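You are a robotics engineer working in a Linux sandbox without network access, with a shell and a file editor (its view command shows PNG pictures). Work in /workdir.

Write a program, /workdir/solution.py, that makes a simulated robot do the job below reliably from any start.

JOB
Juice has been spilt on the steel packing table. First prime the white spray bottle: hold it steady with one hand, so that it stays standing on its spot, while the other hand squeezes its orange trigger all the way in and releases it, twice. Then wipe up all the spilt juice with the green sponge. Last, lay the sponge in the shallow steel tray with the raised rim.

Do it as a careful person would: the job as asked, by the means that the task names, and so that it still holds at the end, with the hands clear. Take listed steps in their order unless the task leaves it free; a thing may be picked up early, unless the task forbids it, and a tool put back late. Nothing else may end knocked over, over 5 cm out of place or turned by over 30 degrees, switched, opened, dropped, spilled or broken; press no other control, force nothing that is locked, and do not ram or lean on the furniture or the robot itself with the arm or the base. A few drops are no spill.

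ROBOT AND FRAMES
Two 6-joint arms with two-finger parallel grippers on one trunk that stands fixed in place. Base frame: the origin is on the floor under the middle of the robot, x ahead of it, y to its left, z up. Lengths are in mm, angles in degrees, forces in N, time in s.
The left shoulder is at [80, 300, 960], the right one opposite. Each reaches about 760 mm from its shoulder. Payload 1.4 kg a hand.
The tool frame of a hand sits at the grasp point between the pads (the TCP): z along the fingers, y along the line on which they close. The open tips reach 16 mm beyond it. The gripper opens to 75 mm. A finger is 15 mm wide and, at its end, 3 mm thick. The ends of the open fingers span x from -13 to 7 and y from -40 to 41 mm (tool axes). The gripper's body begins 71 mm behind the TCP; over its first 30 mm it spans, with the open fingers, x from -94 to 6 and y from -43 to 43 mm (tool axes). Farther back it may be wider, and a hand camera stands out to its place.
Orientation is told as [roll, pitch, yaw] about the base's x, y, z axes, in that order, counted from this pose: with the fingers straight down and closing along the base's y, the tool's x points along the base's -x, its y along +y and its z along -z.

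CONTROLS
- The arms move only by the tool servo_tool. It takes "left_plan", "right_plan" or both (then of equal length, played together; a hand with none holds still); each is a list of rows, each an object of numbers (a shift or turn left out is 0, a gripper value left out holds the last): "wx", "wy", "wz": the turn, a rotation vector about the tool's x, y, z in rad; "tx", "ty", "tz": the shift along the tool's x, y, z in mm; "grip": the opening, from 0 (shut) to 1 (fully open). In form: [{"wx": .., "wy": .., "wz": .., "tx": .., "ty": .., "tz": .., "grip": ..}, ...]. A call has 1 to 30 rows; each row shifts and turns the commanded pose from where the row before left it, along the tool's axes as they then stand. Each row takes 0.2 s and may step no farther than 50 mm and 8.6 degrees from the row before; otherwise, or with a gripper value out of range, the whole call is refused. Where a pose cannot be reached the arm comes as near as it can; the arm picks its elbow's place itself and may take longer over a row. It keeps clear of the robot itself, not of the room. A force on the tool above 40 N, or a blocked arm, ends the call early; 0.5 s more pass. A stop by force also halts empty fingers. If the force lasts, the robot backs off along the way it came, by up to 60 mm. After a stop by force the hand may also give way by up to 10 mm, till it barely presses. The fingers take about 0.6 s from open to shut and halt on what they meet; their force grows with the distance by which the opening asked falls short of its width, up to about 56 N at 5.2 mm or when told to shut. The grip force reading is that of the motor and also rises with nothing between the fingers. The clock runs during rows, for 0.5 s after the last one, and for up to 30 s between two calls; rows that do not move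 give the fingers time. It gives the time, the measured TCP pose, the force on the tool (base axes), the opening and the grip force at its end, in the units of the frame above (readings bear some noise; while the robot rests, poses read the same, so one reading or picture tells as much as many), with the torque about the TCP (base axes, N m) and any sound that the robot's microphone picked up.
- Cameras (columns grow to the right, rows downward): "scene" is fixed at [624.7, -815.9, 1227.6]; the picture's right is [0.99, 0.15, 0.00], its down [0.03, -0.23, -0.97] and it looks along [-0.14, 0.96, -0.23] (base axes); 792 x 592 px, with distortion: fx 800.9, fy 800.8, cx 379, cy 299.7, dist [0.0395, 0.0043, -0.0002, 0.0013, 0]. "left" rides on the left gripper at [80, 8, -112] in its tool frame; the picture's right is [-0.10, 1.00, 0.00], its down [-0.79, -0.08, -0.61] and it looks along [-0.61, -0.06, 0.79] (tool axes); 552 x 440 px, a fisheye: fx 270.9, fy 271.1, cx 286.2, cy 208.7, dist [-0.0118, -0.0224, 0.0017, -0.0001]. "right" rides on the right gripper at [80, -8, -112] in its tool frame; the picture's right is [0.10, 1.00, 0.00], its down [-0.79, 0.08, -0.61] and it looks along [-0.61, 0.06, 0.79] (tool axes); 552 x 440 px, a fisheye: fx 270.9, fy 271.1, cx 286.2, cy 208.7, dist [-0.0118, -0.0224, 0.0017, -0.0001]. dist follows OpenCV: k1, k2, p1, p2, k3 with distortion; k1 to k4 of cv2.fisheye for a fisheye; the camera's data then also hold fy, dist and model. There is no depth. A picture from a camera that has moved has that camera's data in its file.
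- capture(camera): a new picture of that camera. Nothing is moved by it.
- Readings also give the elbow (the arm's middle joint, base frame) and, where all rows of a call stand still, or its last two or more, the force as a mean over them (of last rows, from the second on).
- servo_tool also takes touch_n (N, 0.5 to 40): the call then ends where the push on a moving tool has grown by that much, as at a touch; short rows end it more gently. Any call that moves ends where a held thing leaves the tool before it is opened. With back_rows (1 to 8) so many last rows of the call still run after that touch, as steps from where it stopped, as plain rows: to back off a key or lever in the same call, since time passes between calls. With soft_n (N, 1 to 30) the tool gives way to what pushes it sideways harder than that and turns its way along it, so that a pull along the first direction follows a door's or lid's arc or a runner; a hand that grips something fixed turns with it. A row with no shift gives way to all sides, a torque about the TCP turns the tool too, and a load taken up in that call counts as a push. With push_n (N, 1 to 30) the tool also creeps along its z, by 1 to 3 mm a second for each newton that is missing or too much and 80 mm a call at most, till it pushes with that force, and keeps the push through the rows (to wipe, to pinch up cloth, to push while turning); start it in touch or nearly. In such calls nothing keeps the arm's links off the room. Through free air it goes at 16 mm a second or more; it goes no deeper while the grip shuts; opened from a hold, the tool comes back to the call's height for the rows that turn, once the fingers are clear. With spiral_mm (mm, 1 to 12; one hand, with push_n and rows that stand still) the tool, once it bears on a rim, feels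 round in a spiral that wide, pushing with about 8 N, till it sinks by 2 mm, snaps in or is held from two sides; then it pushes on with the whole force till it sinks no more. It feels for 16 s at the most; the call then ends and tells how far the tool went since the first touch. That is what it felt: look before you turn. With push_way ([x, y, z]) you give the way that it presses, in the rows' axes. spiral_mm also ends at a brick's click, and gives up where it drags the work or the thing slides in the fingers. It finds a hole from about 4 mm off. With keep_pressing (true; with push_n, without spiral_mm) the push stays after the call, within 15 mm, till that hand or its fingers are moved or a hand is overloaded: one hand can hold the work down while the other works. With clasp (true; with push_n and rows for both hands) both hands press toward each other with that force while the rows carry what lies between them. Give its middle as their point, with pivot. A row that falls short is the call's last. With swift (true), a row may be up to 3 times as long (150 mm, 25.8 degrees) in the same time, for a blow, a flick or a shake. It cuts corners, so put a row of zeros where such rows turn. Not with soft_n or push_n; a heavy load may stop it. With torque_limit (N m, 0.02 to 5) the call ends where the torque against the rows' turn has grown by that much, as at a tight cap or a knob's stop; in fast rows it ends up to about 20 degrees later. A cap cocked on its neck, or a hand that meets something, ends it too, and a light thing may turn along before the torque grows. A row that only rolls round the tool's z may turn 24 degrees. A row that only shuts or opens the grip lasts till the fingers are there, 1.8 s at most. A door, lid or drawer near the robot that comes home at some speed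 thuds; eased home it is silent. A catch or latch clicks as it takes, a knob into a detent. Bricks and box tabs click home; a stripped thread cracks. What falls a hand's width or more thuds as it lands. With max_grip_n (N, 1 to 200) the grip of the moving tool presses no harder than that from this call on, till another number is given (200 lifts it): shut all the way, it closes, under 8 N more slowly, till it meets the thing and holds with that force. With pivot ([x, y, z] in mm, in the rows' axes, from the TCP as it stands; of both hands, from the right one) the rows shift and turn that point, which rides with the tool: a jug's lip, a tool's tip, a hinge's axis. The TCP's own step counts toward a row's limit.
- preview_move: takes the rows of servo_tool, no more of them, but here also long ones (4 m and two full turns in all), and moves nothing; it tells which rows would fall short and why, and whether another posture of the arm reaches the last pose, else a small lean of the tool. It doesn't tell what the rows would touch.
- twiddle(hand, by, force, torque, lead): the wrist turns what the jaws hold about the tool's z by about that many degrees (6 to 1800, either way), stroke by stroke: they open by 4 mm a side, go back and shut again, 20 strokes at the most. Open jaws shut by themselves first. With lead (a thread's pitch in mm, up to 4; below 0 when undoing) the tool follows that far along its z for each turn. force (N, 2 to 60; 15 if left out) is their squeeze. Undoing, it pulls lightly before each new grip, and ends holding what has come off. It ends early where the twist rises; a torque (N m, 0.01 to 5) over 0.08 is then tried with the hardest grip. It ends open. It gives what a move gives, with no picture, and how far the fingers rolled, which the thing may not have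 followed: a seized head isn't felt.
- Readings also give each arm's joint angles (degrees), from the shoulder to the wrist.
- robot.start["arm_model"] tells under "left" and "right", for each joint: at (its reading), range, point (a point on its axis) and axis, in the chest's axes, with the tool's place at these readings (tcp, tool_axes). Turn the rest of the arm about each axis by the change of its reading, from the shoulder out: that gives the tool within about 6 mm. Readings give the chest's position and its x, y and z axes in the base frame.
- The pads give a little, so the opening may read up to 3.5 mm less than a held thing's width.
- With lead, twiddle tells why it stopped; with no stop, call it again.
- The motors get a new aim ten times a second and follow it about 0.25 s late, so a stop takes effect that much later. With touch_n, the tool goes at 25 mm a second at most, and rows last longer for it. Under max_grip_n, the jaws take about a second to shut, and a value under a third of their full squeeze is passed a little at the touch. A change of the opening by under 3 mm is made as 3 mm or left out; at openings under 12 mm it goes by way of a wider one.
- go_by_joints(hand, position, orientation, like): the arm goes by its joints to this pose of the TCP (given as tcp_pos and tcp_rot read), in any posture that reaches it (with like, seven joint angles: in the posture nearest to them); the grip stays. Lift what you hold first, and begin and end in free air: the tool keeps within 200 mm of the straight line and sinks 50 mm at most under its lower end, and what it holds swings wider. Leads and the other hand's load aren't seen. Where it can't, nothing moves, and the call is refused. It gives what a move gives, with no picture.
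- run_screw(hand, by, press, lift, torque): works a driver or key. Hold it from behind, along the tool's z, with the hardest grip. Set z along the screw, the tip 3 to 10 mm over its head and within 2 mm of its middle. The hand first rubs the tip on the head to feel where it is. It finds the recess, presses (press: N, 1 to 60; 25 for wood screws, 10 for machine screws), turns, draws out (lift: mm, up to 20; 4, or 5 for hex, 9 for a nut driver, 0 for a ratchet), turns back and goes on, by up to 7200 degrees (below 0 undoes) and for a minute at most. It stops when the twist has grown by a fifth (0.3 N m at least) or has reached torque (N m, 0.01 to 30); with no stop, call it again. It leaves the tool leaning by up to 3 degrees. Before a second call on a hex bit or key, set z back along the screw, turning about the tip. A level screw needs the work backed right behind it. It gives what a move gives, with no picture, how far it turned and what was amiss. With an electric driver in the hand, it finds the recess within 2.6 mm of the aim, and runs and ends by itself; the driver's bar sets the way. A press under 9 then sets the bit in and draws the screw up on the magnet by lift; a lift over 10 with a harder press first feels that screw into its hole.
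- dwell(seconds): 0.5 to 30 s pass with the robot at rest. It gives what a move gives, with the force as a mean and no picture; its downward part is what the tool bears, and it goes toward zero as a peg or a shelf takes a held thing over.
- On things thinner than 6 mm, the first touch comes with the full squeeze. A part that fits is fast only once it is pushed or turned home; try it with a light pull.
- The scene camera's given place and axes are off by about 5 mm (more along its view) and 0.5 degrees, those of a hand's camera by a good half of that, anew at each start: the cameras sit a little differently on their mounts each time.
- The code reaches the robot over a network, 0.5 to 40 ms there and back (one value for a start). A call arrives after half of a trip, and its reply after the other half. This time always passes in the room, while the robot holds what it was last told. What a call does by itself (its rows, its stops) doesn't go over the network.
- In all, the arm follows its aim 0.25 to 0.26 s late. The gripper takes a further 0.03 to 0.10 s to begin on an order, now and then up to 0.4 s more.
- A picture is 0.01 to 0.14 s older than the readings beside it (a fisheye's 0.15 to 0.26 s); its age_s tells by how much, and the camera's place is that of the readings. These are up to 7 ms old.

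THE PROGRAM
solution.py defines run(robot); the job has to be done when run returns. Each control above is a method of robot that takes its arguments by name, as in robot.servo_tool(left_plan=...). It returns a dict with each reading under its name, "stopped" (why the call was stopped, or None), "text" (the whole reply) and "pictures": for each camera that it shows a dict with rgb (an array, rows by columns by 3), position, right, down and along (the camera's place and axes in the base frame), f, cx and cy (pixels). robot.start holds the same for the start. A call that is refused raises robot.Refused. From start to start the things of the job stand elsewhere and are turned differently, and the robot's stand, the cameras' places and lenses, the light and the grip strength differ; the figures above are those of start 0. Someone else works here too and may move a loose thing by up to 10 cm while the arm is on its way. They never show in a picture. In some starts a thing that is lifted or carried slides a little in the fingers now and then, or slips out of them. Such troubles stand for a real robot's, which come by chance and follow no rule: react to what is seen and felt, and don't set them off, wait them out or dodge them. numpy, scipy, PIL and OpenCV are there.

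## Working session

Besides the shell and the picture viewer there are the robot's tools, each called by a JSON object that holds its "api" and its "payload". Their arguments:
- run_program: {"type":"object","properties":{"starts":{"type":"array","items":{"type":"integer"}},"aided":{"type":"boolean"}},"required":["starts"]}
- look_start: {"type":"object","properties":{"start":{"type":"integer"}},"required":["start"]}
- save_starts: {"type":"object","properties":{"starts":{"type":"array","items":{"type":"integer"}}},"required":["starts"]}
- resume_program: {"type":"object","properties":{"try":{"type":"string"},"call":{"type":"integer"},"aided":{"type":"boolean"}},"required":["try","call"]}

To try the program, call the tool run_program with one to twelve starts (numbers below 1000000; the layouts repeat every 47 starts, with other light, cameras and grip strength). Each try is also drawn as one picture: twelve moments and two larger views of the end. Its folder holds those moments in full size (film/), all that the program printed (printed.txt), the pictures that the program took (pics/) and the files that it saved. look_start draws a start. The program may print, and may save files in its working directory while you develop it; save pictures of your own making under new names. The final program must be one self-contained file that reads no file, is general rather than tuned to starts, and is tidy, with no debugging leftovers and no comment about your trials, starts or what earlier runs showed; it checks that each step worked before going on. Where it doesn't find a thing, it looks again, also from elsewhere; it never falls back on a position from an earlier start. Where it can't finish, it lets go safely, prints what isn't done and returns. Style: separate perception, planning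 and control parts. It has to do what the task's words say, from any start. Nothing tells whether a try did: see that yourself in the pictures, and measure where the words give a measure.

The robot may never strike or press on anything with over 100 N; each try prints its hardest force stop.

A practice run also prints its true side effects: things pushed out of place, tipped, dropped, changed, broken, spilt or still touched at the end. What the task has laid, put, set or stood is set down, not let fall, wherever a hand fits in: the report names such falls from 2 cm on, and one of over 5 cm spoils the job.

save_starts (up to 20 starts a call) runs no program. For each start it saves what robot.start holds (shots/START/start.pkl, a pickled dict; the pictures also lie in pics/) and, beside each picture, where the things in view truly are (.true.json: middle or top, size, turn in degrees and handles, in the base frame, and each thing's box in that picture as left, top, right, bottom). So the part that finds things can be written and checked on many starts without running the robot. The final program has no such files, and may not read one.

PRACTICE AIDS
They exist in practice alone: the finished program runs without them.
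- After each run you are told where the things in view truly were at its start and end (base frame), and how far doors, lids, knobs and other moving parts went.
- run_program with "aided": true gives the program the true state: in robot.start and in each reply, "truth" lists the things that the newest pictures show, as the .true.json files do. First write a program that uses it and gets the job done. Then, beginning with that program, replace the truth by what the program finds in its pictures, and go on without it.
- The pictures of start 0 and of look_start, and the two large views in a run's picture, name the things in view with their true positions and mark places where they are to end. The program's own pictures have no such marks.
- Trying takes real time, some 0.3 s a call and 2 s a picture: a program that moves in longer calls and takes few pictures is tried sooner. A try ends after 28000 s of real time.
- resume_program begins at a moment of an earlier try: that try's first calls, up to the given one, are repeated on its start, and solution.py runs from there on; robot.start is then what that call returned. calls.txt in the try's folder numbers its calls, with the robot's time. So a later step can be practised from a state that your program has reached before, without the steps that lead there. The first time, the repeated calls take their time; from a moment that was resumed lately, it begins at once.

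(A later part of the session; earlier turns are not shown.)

View /tmp/m0.png

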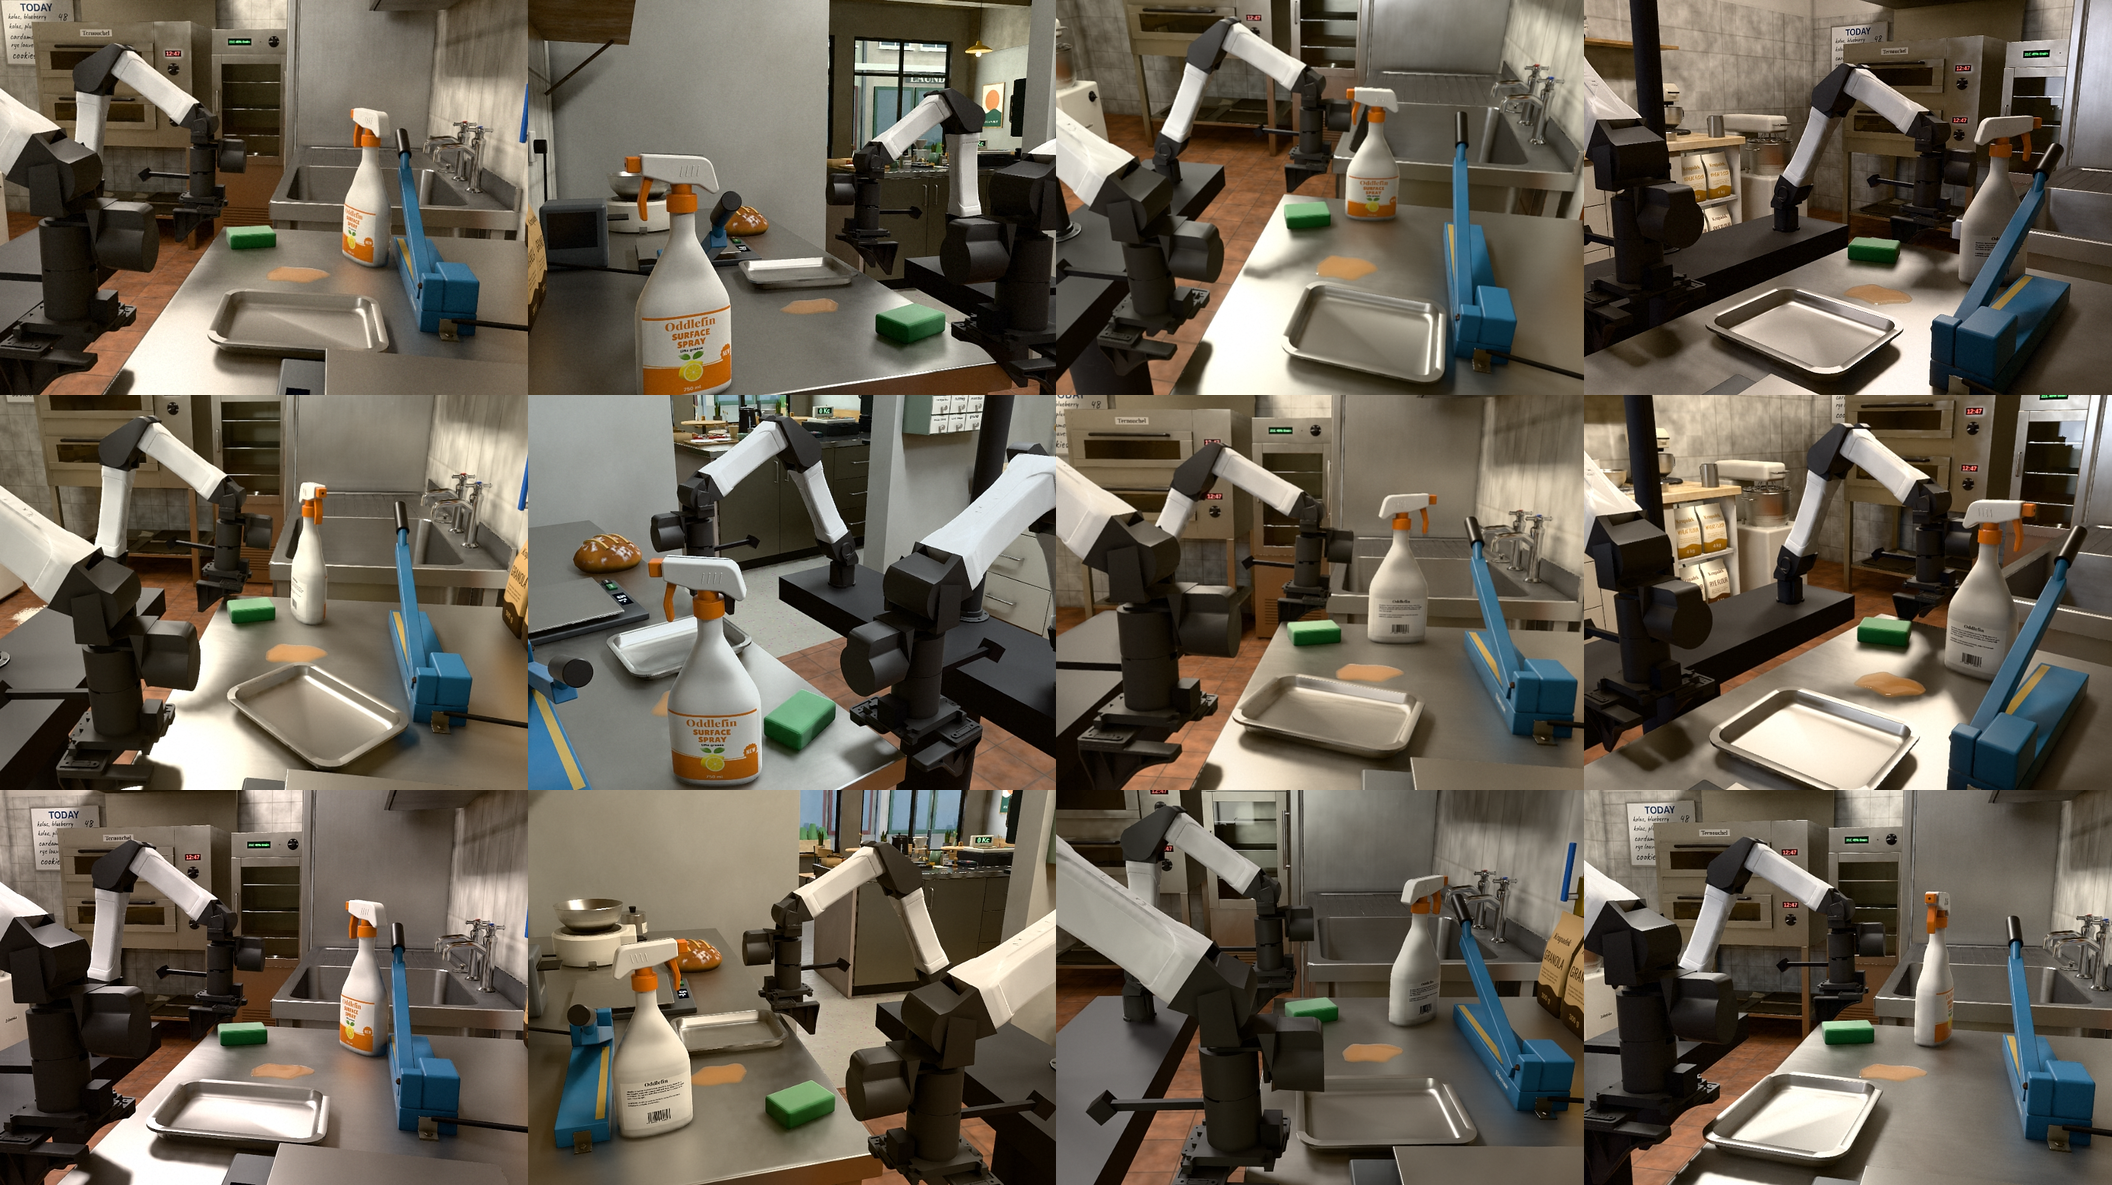

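View /tmp/m1.png

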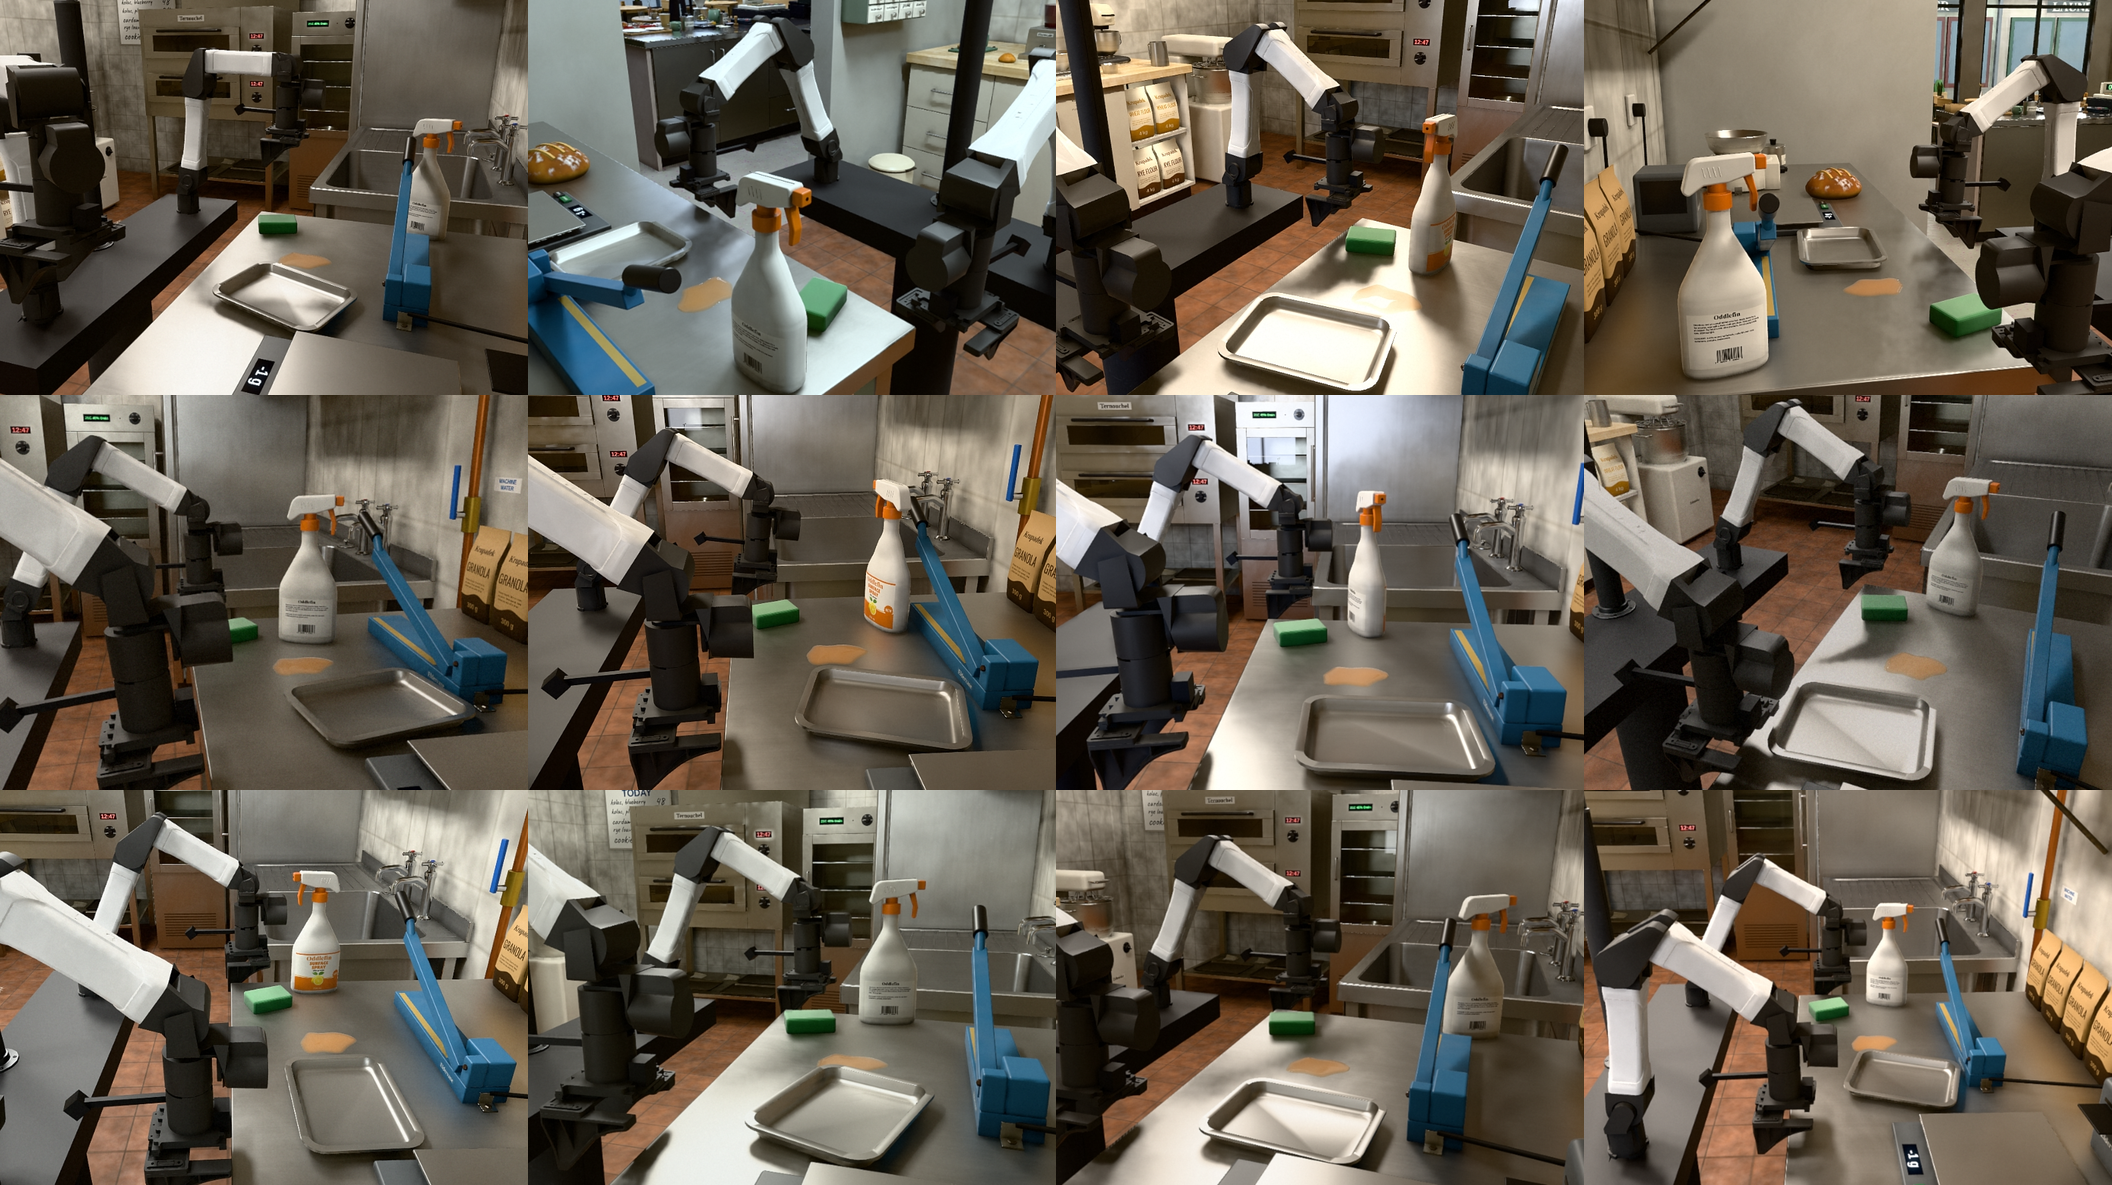

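View /tmp/m2.png

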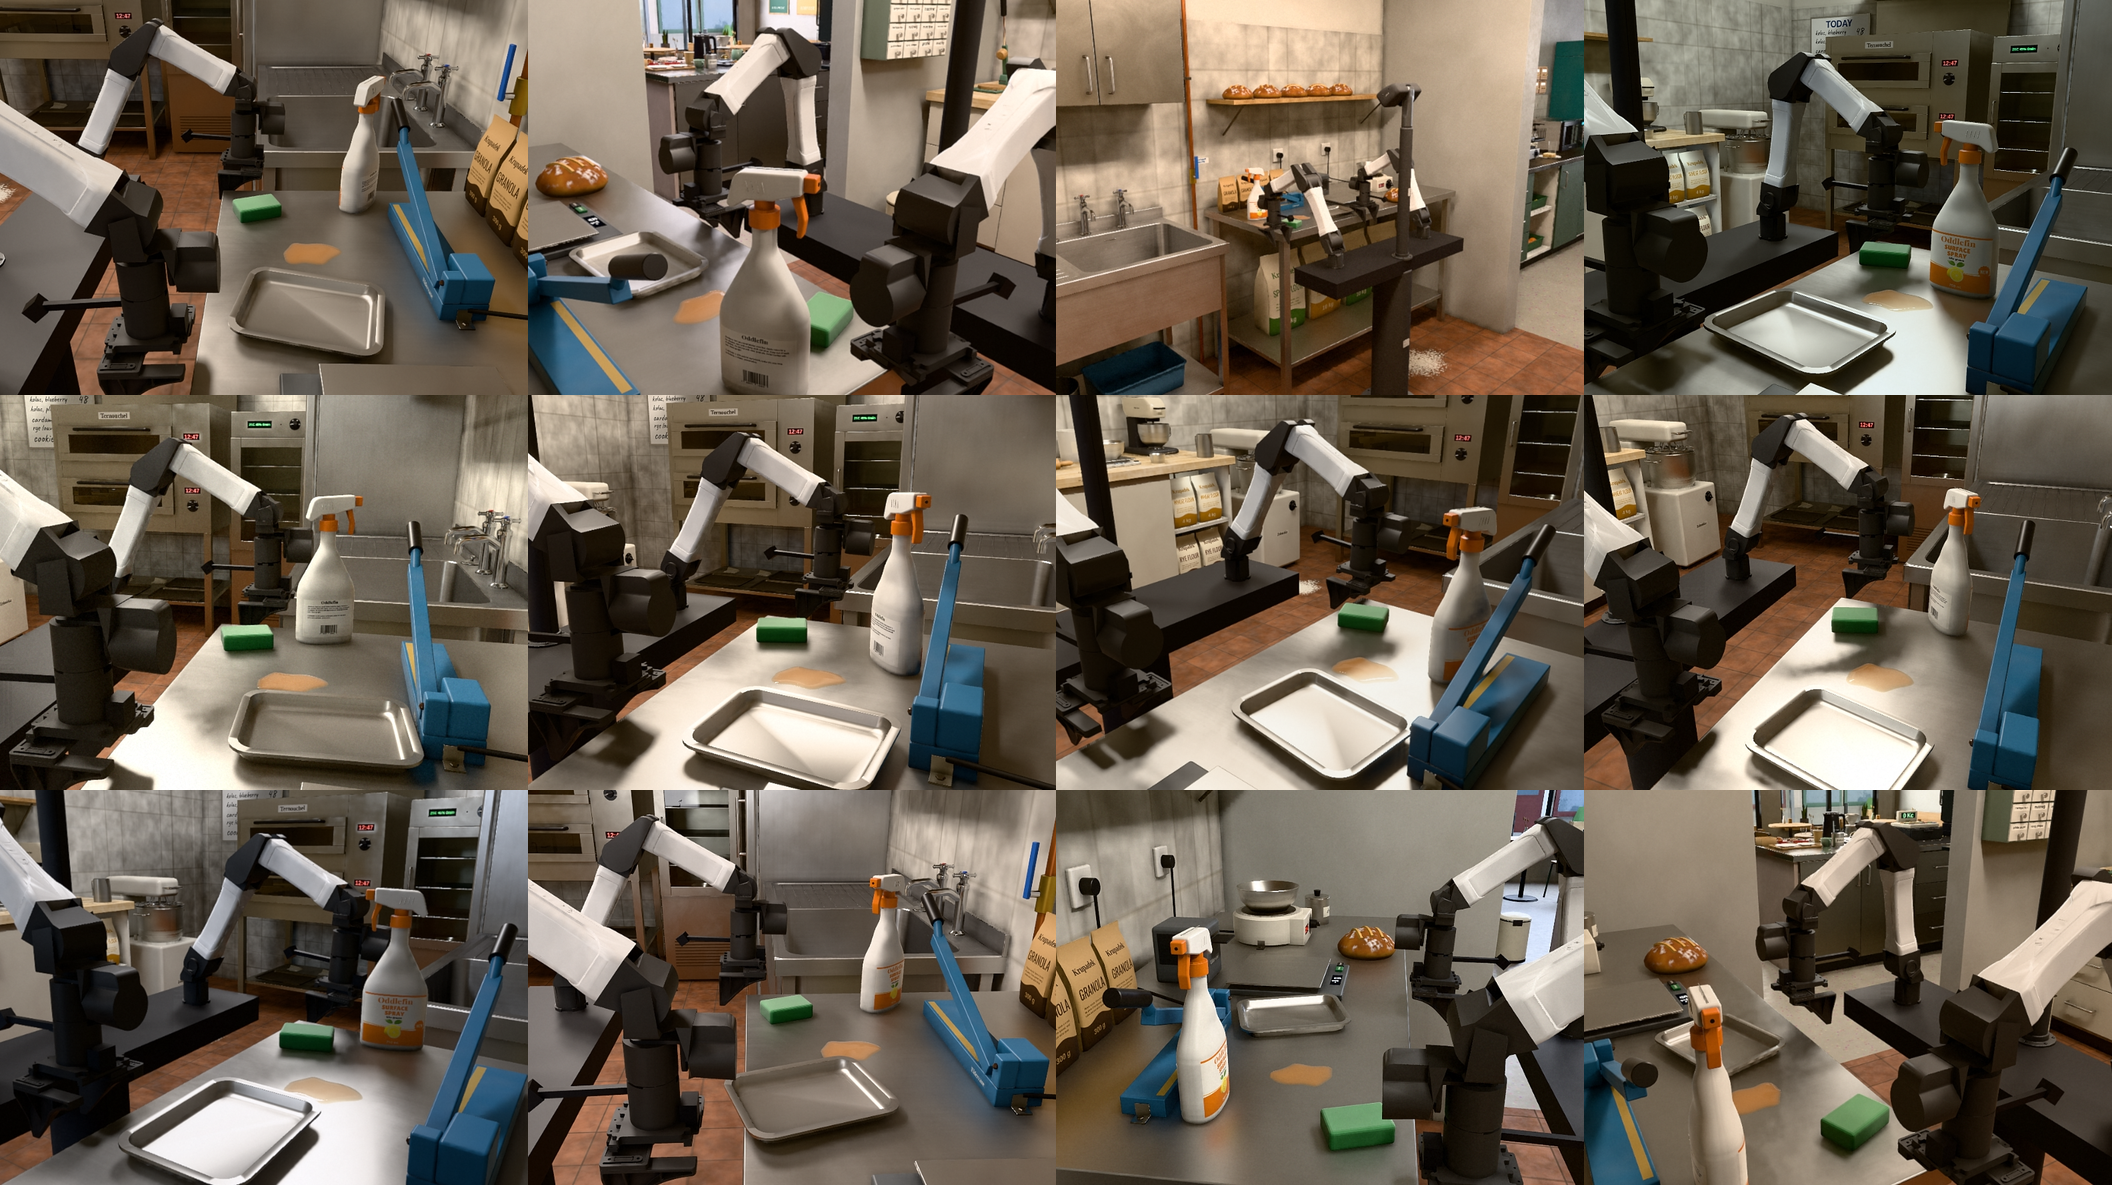

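{"api": "save_starts", "payload": {"starts": [36,37,38,39,40,41,42,43,44,45,46,73,120,48,59,62,69]}}

```text
shots/36: start.pkl, pics/000_scene.true.json, pics/000_right.true.json, pics/000_left.true.json
shots/37: start.pkl, pics/000_scene.true.json, pics/000_right.true.json, pics/000_left.true.json
shots/38: start.pkl, pics/000_scene.true.json, pics/000_right.true.json, pics/000_left.true.json
shots/39: start.pkl, pics/000_scene.true.json, pics/000_right.true.json, pics/000_left.true.json
shots/40: start.pkl, pics/000_scene.true.json, pics/000_right.true.json, pics/000_left.true.json
shots/41: start.pkl, pics/000_scene.true.json, pics/000_right.true.json, pics/000_left.true.json
shots/42: start.pkl, pics/000_scene.true.json, pics/000_right.true.json, pics/000_left.true.json
shots/43: start.pkl, pics/000_scene.true.json, pics/000_right.true.json, pics/000_left.true.json
shots/44: start.pkl, pics/000_scene.true.json, pics/000_right.true.json, pics/000_left.true.json
shots/45: start.pkl, pics/000_scene.true.json, pics/000_right.true.json, pics/000_left.true.json
shots/46: start.pkl, pics/000_scene.true.json, pics/000_right.true.json, pics/000_left.true.json
shots/73: start.pkl, pics/000_scene.true.json, pics/000_right.true.json, pics/000_left.true.json
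shots/120: start.pkl, pics/000_scene.true.json, pics/000_right.true.json, pics/000_left.true.json
shots/48: start.pkl, pics/000_scene.true.json, pics/000_right.true.json, pics/000_left.true.json
shots/59: start.pkl, pics/000_scene.true.json, pics/000_right.true.json, pics/000_left.true.json
shots/62: start.pkl, pics/000_scene.true.json, pics/000_right.true.json, pics/000_left.true.json
shots/69: start.pkl, pics/000_scene.true.json, pics/000_right.true.json, pics/000_left.true.json
```

```bash
cd /workdir; cat > summ.py <<'E'
import json,pickle,glob,os,numpy as np
for s in sorted(int(x) for x in os.listdir('shots')):
    d=pickle.load(open(f'shots/{s}/start.pkl','rb'))
    T={}
    for c in ['left','right','scene']:
        for t in json.load(open(f'shots/{s}/pics/000_{c}.true.json'))['things']: T[t['name']]=t
    p=d['pictures']['scene']
    def g(n):
        return ('%4d,%4d'%tuple(T[n]['centre'][:2])) if n in T else '    -    '
    b=T.get('spray bottle')
    print('%3d'%s,'cam',p['position'].astype(int),'f%d'%p['f'],'tcp',[int(v) for v in d['left_tcp_pos']],int(d['right_tcp_pos'][0]),'B',g('spray bottle'),'noz %4d'%((b['yaw']+360)%360-180),b['foot_top_z'][0],'S',g('sponge'),'T',g('shallow steel tray'),'scale',g('label scale'),'seal',g('bag sealer bar'))
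E
python3 summ.py; cat shots/*/pics/*.true.json | grep -o '"name": "[^"]*"' | sort | uniq -c
```

```text
  0 cam [ 624 -815 1227] f800 tcp [306, 300, 884] 306 B  696, 127 noz  120 900.0 S  480, 180 T  595,-175 scale  715,-380 seal     -    
  1 cam [ 886  805 1194] f800 tcp [396, 301, 885] 302 B  821, 216 noz    8 900.0 S  480, 130 T  549,-190 scale  716,-430 seal     -    
  2 cam [ 655 -761 1377] f719 tcp [397, 302, 885] 306 B  604, 131 noz -170 900.0 S  480,  80 T  631,-234 scale     -     seal     -    
  3 cam [ 918 -661 1206] f766 tcp [398, 301, 885] 305 B  651, 142 noz   40 900.0 S  430, 130 T  529,-197 scale  672,-430 seal  713,  23
  4 cam [ 578 -765 1316] f762 tcp [305, 302, 884] 305 B  545, 195 noz  -68 900.0 S  430, 180 T  568,-160 scale  627,-413 seal     -    
  5 cam [ 882  663 1340] f800 tcp [398, 299, 885] 397 B  665, 195 noz  -34 900.0 S  530, 180 T  576,-115 scale  704,-380 seal     -    
  6 cam [ 564 -812 1212] f800 tcp [399, 300, 885] 306 B  635, 149 noz    8 900.0 S  480, 130 T  533,-191 scale  704,-430 seal     -    
  7 cam [ 885 -647 1269] f800 tcp [395, 300, 888] 303 B  620,  99 noz   -2 900.0 S  430, 130 T  542,-216 scale  627,-455 seal  713,  23
  8 cam [ 651 -789 1204] f800 tcp [307, 297, 884] 305 B  657, 173 noz  126 900.0 S  430, 180 T  509,-166 scale  655,-380 seal     -    
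  9 cam [ 746  749 1330] f800 tcp [397, 297, 885] 397 B  738,  58 noz -171 900.0 S  530,  80 T  586,-220 scale  761,-480 seal     -    
 10 cam [ 420 -789 1294] f800 tcp [304, 298, 884] 305 B  627, 173 noz   35 900.0 S  430, 180 T  515,-171 scale  600,-380 seal     -    
 11 cam [ 656 -794 1190] f800 tcp [392, 300, 888] 305 B  633, 159 noz -103 900.0 S  480, 130 T  493,-218 scale  677,-460 seal     -    
 12 cam [ 686 -932 1338] f736 tcp [306, 299, 1033] 237 B  707, 203 noz  -23 900.0 S  380, 130 T  486,-195 scale  623,-430 seal     -    
 13 cam [1015  588 1375] f800 tcp [396, 299, 885] 393 B  667, 178 noz   96 900.0 S  530, 130 T  680,-205 scale  772,-430 seal     -    
 14 cam [ 865 -649 1350] f800 tcp [303, 300, 885] 306 B  597, 176 noz  -94 900.0 S  480, 180 T  543,-137 scale  648,-380 seal     -    
 15 cam [ 784  821 1271] f800 tcp [398, 299, 885] 302 B  820, 189 noz -169 900.0 S  480, 130 T  612,-196 scale  711,-430 seal     -    
 16 cam [ 360 -816 1238] f800 tcp [396, 301, 886] 303 B  623,  99 noz  -19 900.0 S  480, 130 T  633,-199 scale  703,-430 seal     -    
 17 cam [ 448 -819 1299] f738 tcp [397, 299, 884] 306 B  694,  50 noz  108 900.0 S  480,  80 T  613,-250 scale  694,-480 seal     -    
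 18 cam [ 565 -815 1245] f771 tcp [397, 299, 885] 303 B  604, 139 noz  -70 900.0 S  480,  80 T  618,-260 scale  695,-480 seal     -    
 19 cam [ 754 -698 1392] f736 tcp [396, 301, 885] 397 B  653, 205 noz  -14 900.0 S  530, 130 T  589,-210 scale  695,-430 seal     -    
 20 cam [ 405 -761 1378] f702 tcp [397, 300, 885] 306 B  589, 205 noz -175 900.0 S  480, 130 T  574,-202 scale  713,-430 seal     -    
 21 cam [ 690 -792 1210] f800 tcp [396, 299, 886] 305 B  615, 215 noz   14 900.0 S  480, 130 T  600,-203 scale  677,-463 seal     -    
 22 cam [ 824 -812 1272] f800 tcp [396, 299, 884] 306 B  819, 215 noz   21 900.0 S  480, 130 T  609,-217 scale  706,-430 seal     -    
 23 cam [  410 -1079  1521] f800 tcp [397, 302, 884] 305 B  585, 192 noz  -18 900.0 S  430, 130 T  574,-184 scale  665,-430 seal  713,  23
 24 cam [ 486 -779 1390] f738 tcp [399, 298, 885] 306 B  698, 178 noz   54 900.0 S  480, 130 T  560,-196 scale  644,-430 seal     -    
 25 cam [ 893  593 1319] f800 tcp [396, 300, 885] 305 B  568, 179 noz  121 900.0 S  430, 130 T  552,-196 scale  653,-430 seal  713,  23
 26 cam [-1385  1779  1609] f800 tcp [397, 301, 885] 396 B  753, 169 noz   75 900.0 S  530, 130 T  564,-195 scale  692,-430 seal     -    
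 27 cam [ 860 -663 1220] f800 tcp [306, 300, 885] 307 B  595, 126 noz  178 900.0 S  430, 180 T  482,-154 scale  668,-380 seal     -    
 28 cam [ 622 -784 1234] f800 tcp [396, 299, 884] 305 B  568, 188 noz   19 900.0 S  430, 130 T  590,-177 scale  662,-430 seal  713,  23
 29 cam [ 754 -754 1218] f790 tcp [398, 301, 885] 304 B  642,  26 noz  -52 900.0 S  430,  80 T  575,-255 scale  676,-480 seal     -    
 30 cam [1021 -612 1332] f790 tcp [398, 301, 884] 397 B  748, 112 noz -107 900.0 S  530, 180 T  667,-137 scale  727,-410 seal     -    
 31 cam [ 781 -722 1359] f734 tcp [395, 298, 885] 305 B  646, 155 noz  -53 900.0 S  480,  80 T  586,-251 scale     -     seal     -    
 32 cam [ 870 -708 1228] f800 tcp [398, 299, 884] 305 B  601, 158 noz -160 900.0 S  480,  80 T  541,-249 scale  699,-480 seal     -    
 33 cam [ 463 -819 1319] f800 tcp [398, 299, 885] 306 B  725, 170 noz -136 900.0 S  530, 130 T  542,-183 scale  727,-456 seal     -    
 34 cam [ 451  794 1344] f800 tcp [307, 300, 884] 305 B  706, 143 noz   90 900.0 S  480, 180 T  635,-183 scale  677,-411 seal     -    
 35 cam [ 824  673 1368] f800 tcp [396, 300, 885] 305 B  690, 165 noz   82 900.0 S  480, 130 T  567,-206 scale  677,-464 seal     -    
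 36 cam [ 553 -803 1240] f756 tcp [400, 301, 895] 308 B  599,  90 noz -160 900.0 S  430,  80 T  579,-243 scale  671,-480 seal     -    
 37 cam [ 627 -813 1237] f800 tcp [397, 297, 884] 303 B  628,  78 noz -121 900.0 S  480,  80 T  641,-214 scale     -     seal     -    
 38 cam [ 568 -768 1322] f737 tcp [397, 299, 885] 302 B  636, 175 noz  178 900.0 S  430, 130 T  562,-204 scale  601,-430 seal  713,  23
 39 cam [ 859  816 1240] f772 tcp [301, 297, 888] 305 B  793, 265 noz  -10 900.0 S  480, 180 T  605,-165 scale  722,-380 seal     -    
 40 cam [ 912 -725 1228] f767 tcp [396, 300, 884] 292 B  621, 122 noz -148 900.0 S  430, 130 T  463,-213 scale  627,-453 seal  713,  23
 41 cam [ 448 -834 1273] f800 tcp [306, 302, 885] 305 B  712, 262 noz  153 900.0 S  480, 180 T  569,-125 scale  652,-380 seal     -    
 42 cam [ 681 -815 1360] f800 tcp [397, 296, 885] 306 B  821, 183 noz   -1 900.0 S  480, 130 T  618,-201 scale  706,-430 seal     -    
 43 cam [ 943  624 1224] f800 tcp [397, 300, 886] 306 B  644, 120 noz   61 900.0 S  480,  80 T  558,-260 scale  644,-480 seal     -    
 44 cam [ 967 -605 1304] f800 tcp [396, 301, 884] 306 B  622, 168 noz -151 900.0 S  480, 130 T  512,-207 scale  711,-430 seal     -    
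 45 cam [ 502 -775 1364] f735 tcp [399, 301, 885] 306 B  602, 189 noz  -10 900.0 S  480, 130 T  581,-189 scale  722,-430 seal     -    
 46 cam [-470 1795 1551] f800 tcp [397, 302, 885] 305 B  608, 135 noz   95 900.0 S  480, 130 T  636,-176 scale  706,-430 seal     -    
 48 cam [ 860  784 1323] f782 tcp [396, 301, 884] 302 B  821, 216 noz    8 900.0 S  480, 130 T  549,-190 scale  716,-430 seal     -    
 59 cam [ 843  717 1293] f800 tcp [306, 298, 1033] 235 B  707, 203 noz  -23 900.0 S  380, 130 T  486,-195 scale  623,-430 seal     -    
 62 cam [ 735 -847 1197] f800 tcp [397, 301, 884] 303 B  820, 189 noz -169 900.0 S  480, 130 T  612,-196 scale  711,-430 seal     -    
 69 cam [ 950 -756 1287] f699 tcp [396, 297, 885] 306 B  819, 215 noz   21 900.0 S  480, 130 T  609,-217 scale  706,-430 seal     -    
 73 cam [ 688 1105 1441] f800 tcp [397, 302, 883] 396 B  753, 169 noz   75 900.0 S  530, 130 T  564,-195 scale  692,-430 seal     -    
120 cam [ 606  766 1364] f786 tcp [397, 301, 885] 396 B  753, 169 noz   75 900.0 S  530, 130 T  564,-195 scale  692,-430 seal     -    
     21 "name": "bag sealer bar"
    117 "name": "label scale pan"
    159 "name": "label scale print button"
    159 "name": "label scale tare button"
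    150 "name": "label scale"
     72 "name": "rye loaf"
    159 "name": "shallow steel tray"
    159 "name": "sponge"
    159 "name": "spray bottle"
    159 "name": "third spray bottle trigger"
```

```bash
mkdir -p /workdir/dev; cd /workdir; mv summ.py dev/; cat > dev/util.py <<'E'
import json,pickle,glob,os,numpy as np,cv2
from PIL import Image
def load(s):
    d=pickle.load(open(f'/workdir/shots/{s}/start.pkl','rb'))
    T={}
    for c in ['left','right','scene']:
        for t in json.load(open(f'/workdir/shots/{s}/pics/000_{c}.true.json'))['things']: T[t['name']]=t
    return d,T
def allstarts(): return sorted(int(x) for x in os.listdir('/workdir/shots'))
def proj(p,P):
    R=np.array([p['right'],p['down'],p['along']])
    q=(np.asarray(P,float)-p['position'])@R.T
    k=p['dist']
    if p['model']=='fisheye':
        r=np.hypot(q[...,0],q[...,1])+1e-9; th=np.arctan2(r,q[...,2]); t2=th*th
        td=th*(1+t2*(k[0]+t2*(k[1]+t2*(k[2]+t2*k[3]))))
        x=q[...,0]/r*td;y=q[...,1]/r*td
    else:
        a=q[...,0]/q[...,2];b=q[...,1]/q[...,2];r2=a*a+b*b
        g=1+r2*(k[0]+r2*(k[1]+r2*k[4]))
        x=a*g+2*k[2]*a*b+k[3]*(r2+2*a*a);y=b*g+k[2]*(r2+2*b*b)+2*k[3]*a*b
    return np.stack([x*p['f']+p['cx'],y*p['fy']+p['cy']],-1)
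def rect(p,o,u,v,ur,vr,sc):
    U,V=np.meshgrid(np.arange(ur[0],ur[1],1/sc),np.arange(vr[1],vr[0],-1/sc))
    P=np.asarray(o,float)+U[...,None]*np.asarray(u,float)+V[...,None]*np.asarray(v,float)
    m=proj(p,P).astype(np.float32)
    return cv2.remap(p['rgb'],m[...,0],m[...,1],cv2.INTER_CUBIC)
def grid(im,ur,vr,sc,step=20):
    im=im.copy();ov=im.copy()
    for a in range(int(np.ceil(ur[0]/step))*step,int(ur[1]),step):
        x=int((a-ur[0])*sc);cv2.line(ov,(x,0),(x,im.shape[0]),(0,255,255),1)
    for a in range(int(np.ceil(vr[0]/step))*step,int(vr[1]),step):
        y=int((vr[1]-a)*sc);cv2.line(ov,(0,y),(im.shape[1],y),(0,255,255),1)
    im=cv2.addWeighted(im,.7,ov,.3,0)
    for a in range(int(np.ceil(ur[0]/step))*step,int(ur[1]),step):
        cv2.putText(im,str(a),(int((a-ur[0])*sc)+1,10),0,.35,(255,255,0))
    for a in range(int(np.ceil(vr[0]/step))*step,int(vr[1]),step):
        cv2.putText(im,str(a),(0,int((vr[1]-a)*sc)-1),0,.35,(255,255,0))
    return im
def save(im,n='/tmp/v.png'): Image.fromarray(im).save(n)
def tile(ims,nc):
    h=max(i.shape[0] for i in ims);w=max(i.shape[1] for i in ims)
    nr=(len(ims)+nc-1)//nc
    W=np.zeros((nr*h,nc*w,3),np.uint8)
    for k,i in enumerate(ims): W[k//nc*h:k//nc*h+i.shape[0],k%nc*w:k%nc*w+i.shape[1]]=i
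    return W
E
cd dev; python3 -c "
from util import *
ims=[]
for s,side in [(1,1),(15,1),(35,0),(11,0)]:
    d,T=load(s);b=T['spray bottle'];a=np.radians(b['yaw']+180)
    n=np.array([np.cos(a),np.sin(a),0]);m=np.array([-n[1],n[0],0])
    ur=(-70,75) if side else (-55,55)
    im=rect(d['pictures']['scene'],b['centre'][:2]+[900],n if side else m,[0,0,1],ur,(-20,290),4)
    ims.append(grid(im,ur,(-20,290),4,10))
save(np.hstack(ims))
"
```

```text
(no output)
```

View /tmp/v.png

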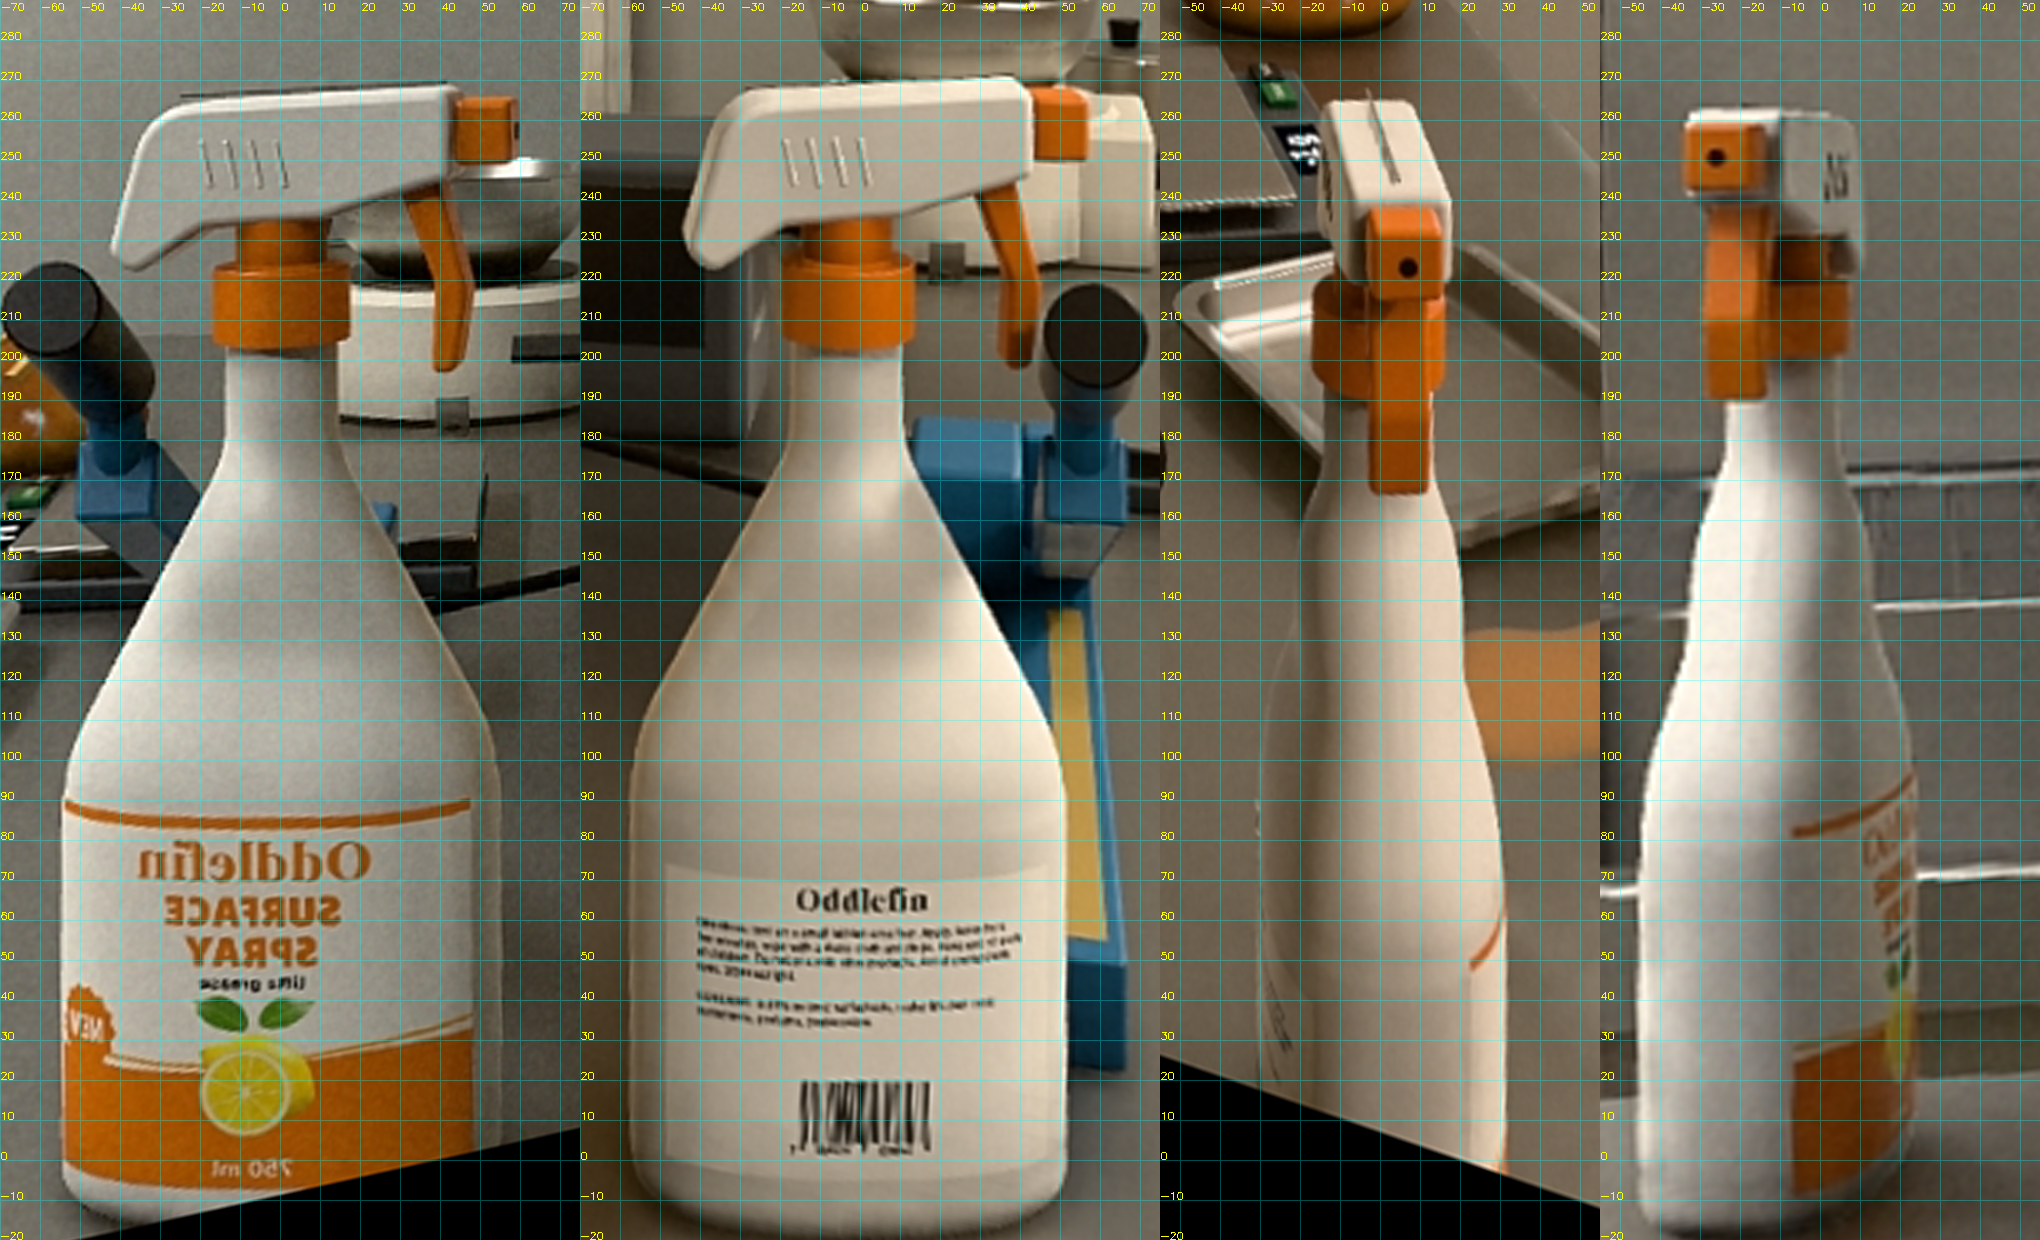

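```bash
cd /workdir/dev; python3 -c "
from util import *
ims=[]
for s,h in [(0,'left'),(9,'right'),(17,'right')]:
    d,T=load(s)
    ur=(-130,170);vr=(-30,300)
    im=rect(d['pictures']['scene'],d[h+'_tcp_pos'],[1,0,0],[0,0,1],ur,vr,2.2)
    im=(255*(im/255.)**.55).astype(np.uint8)
    ims.append(grid(im,ur,vr,2.2,20))
save(np.hstack(ims))
"
```

```text
(no output)
```

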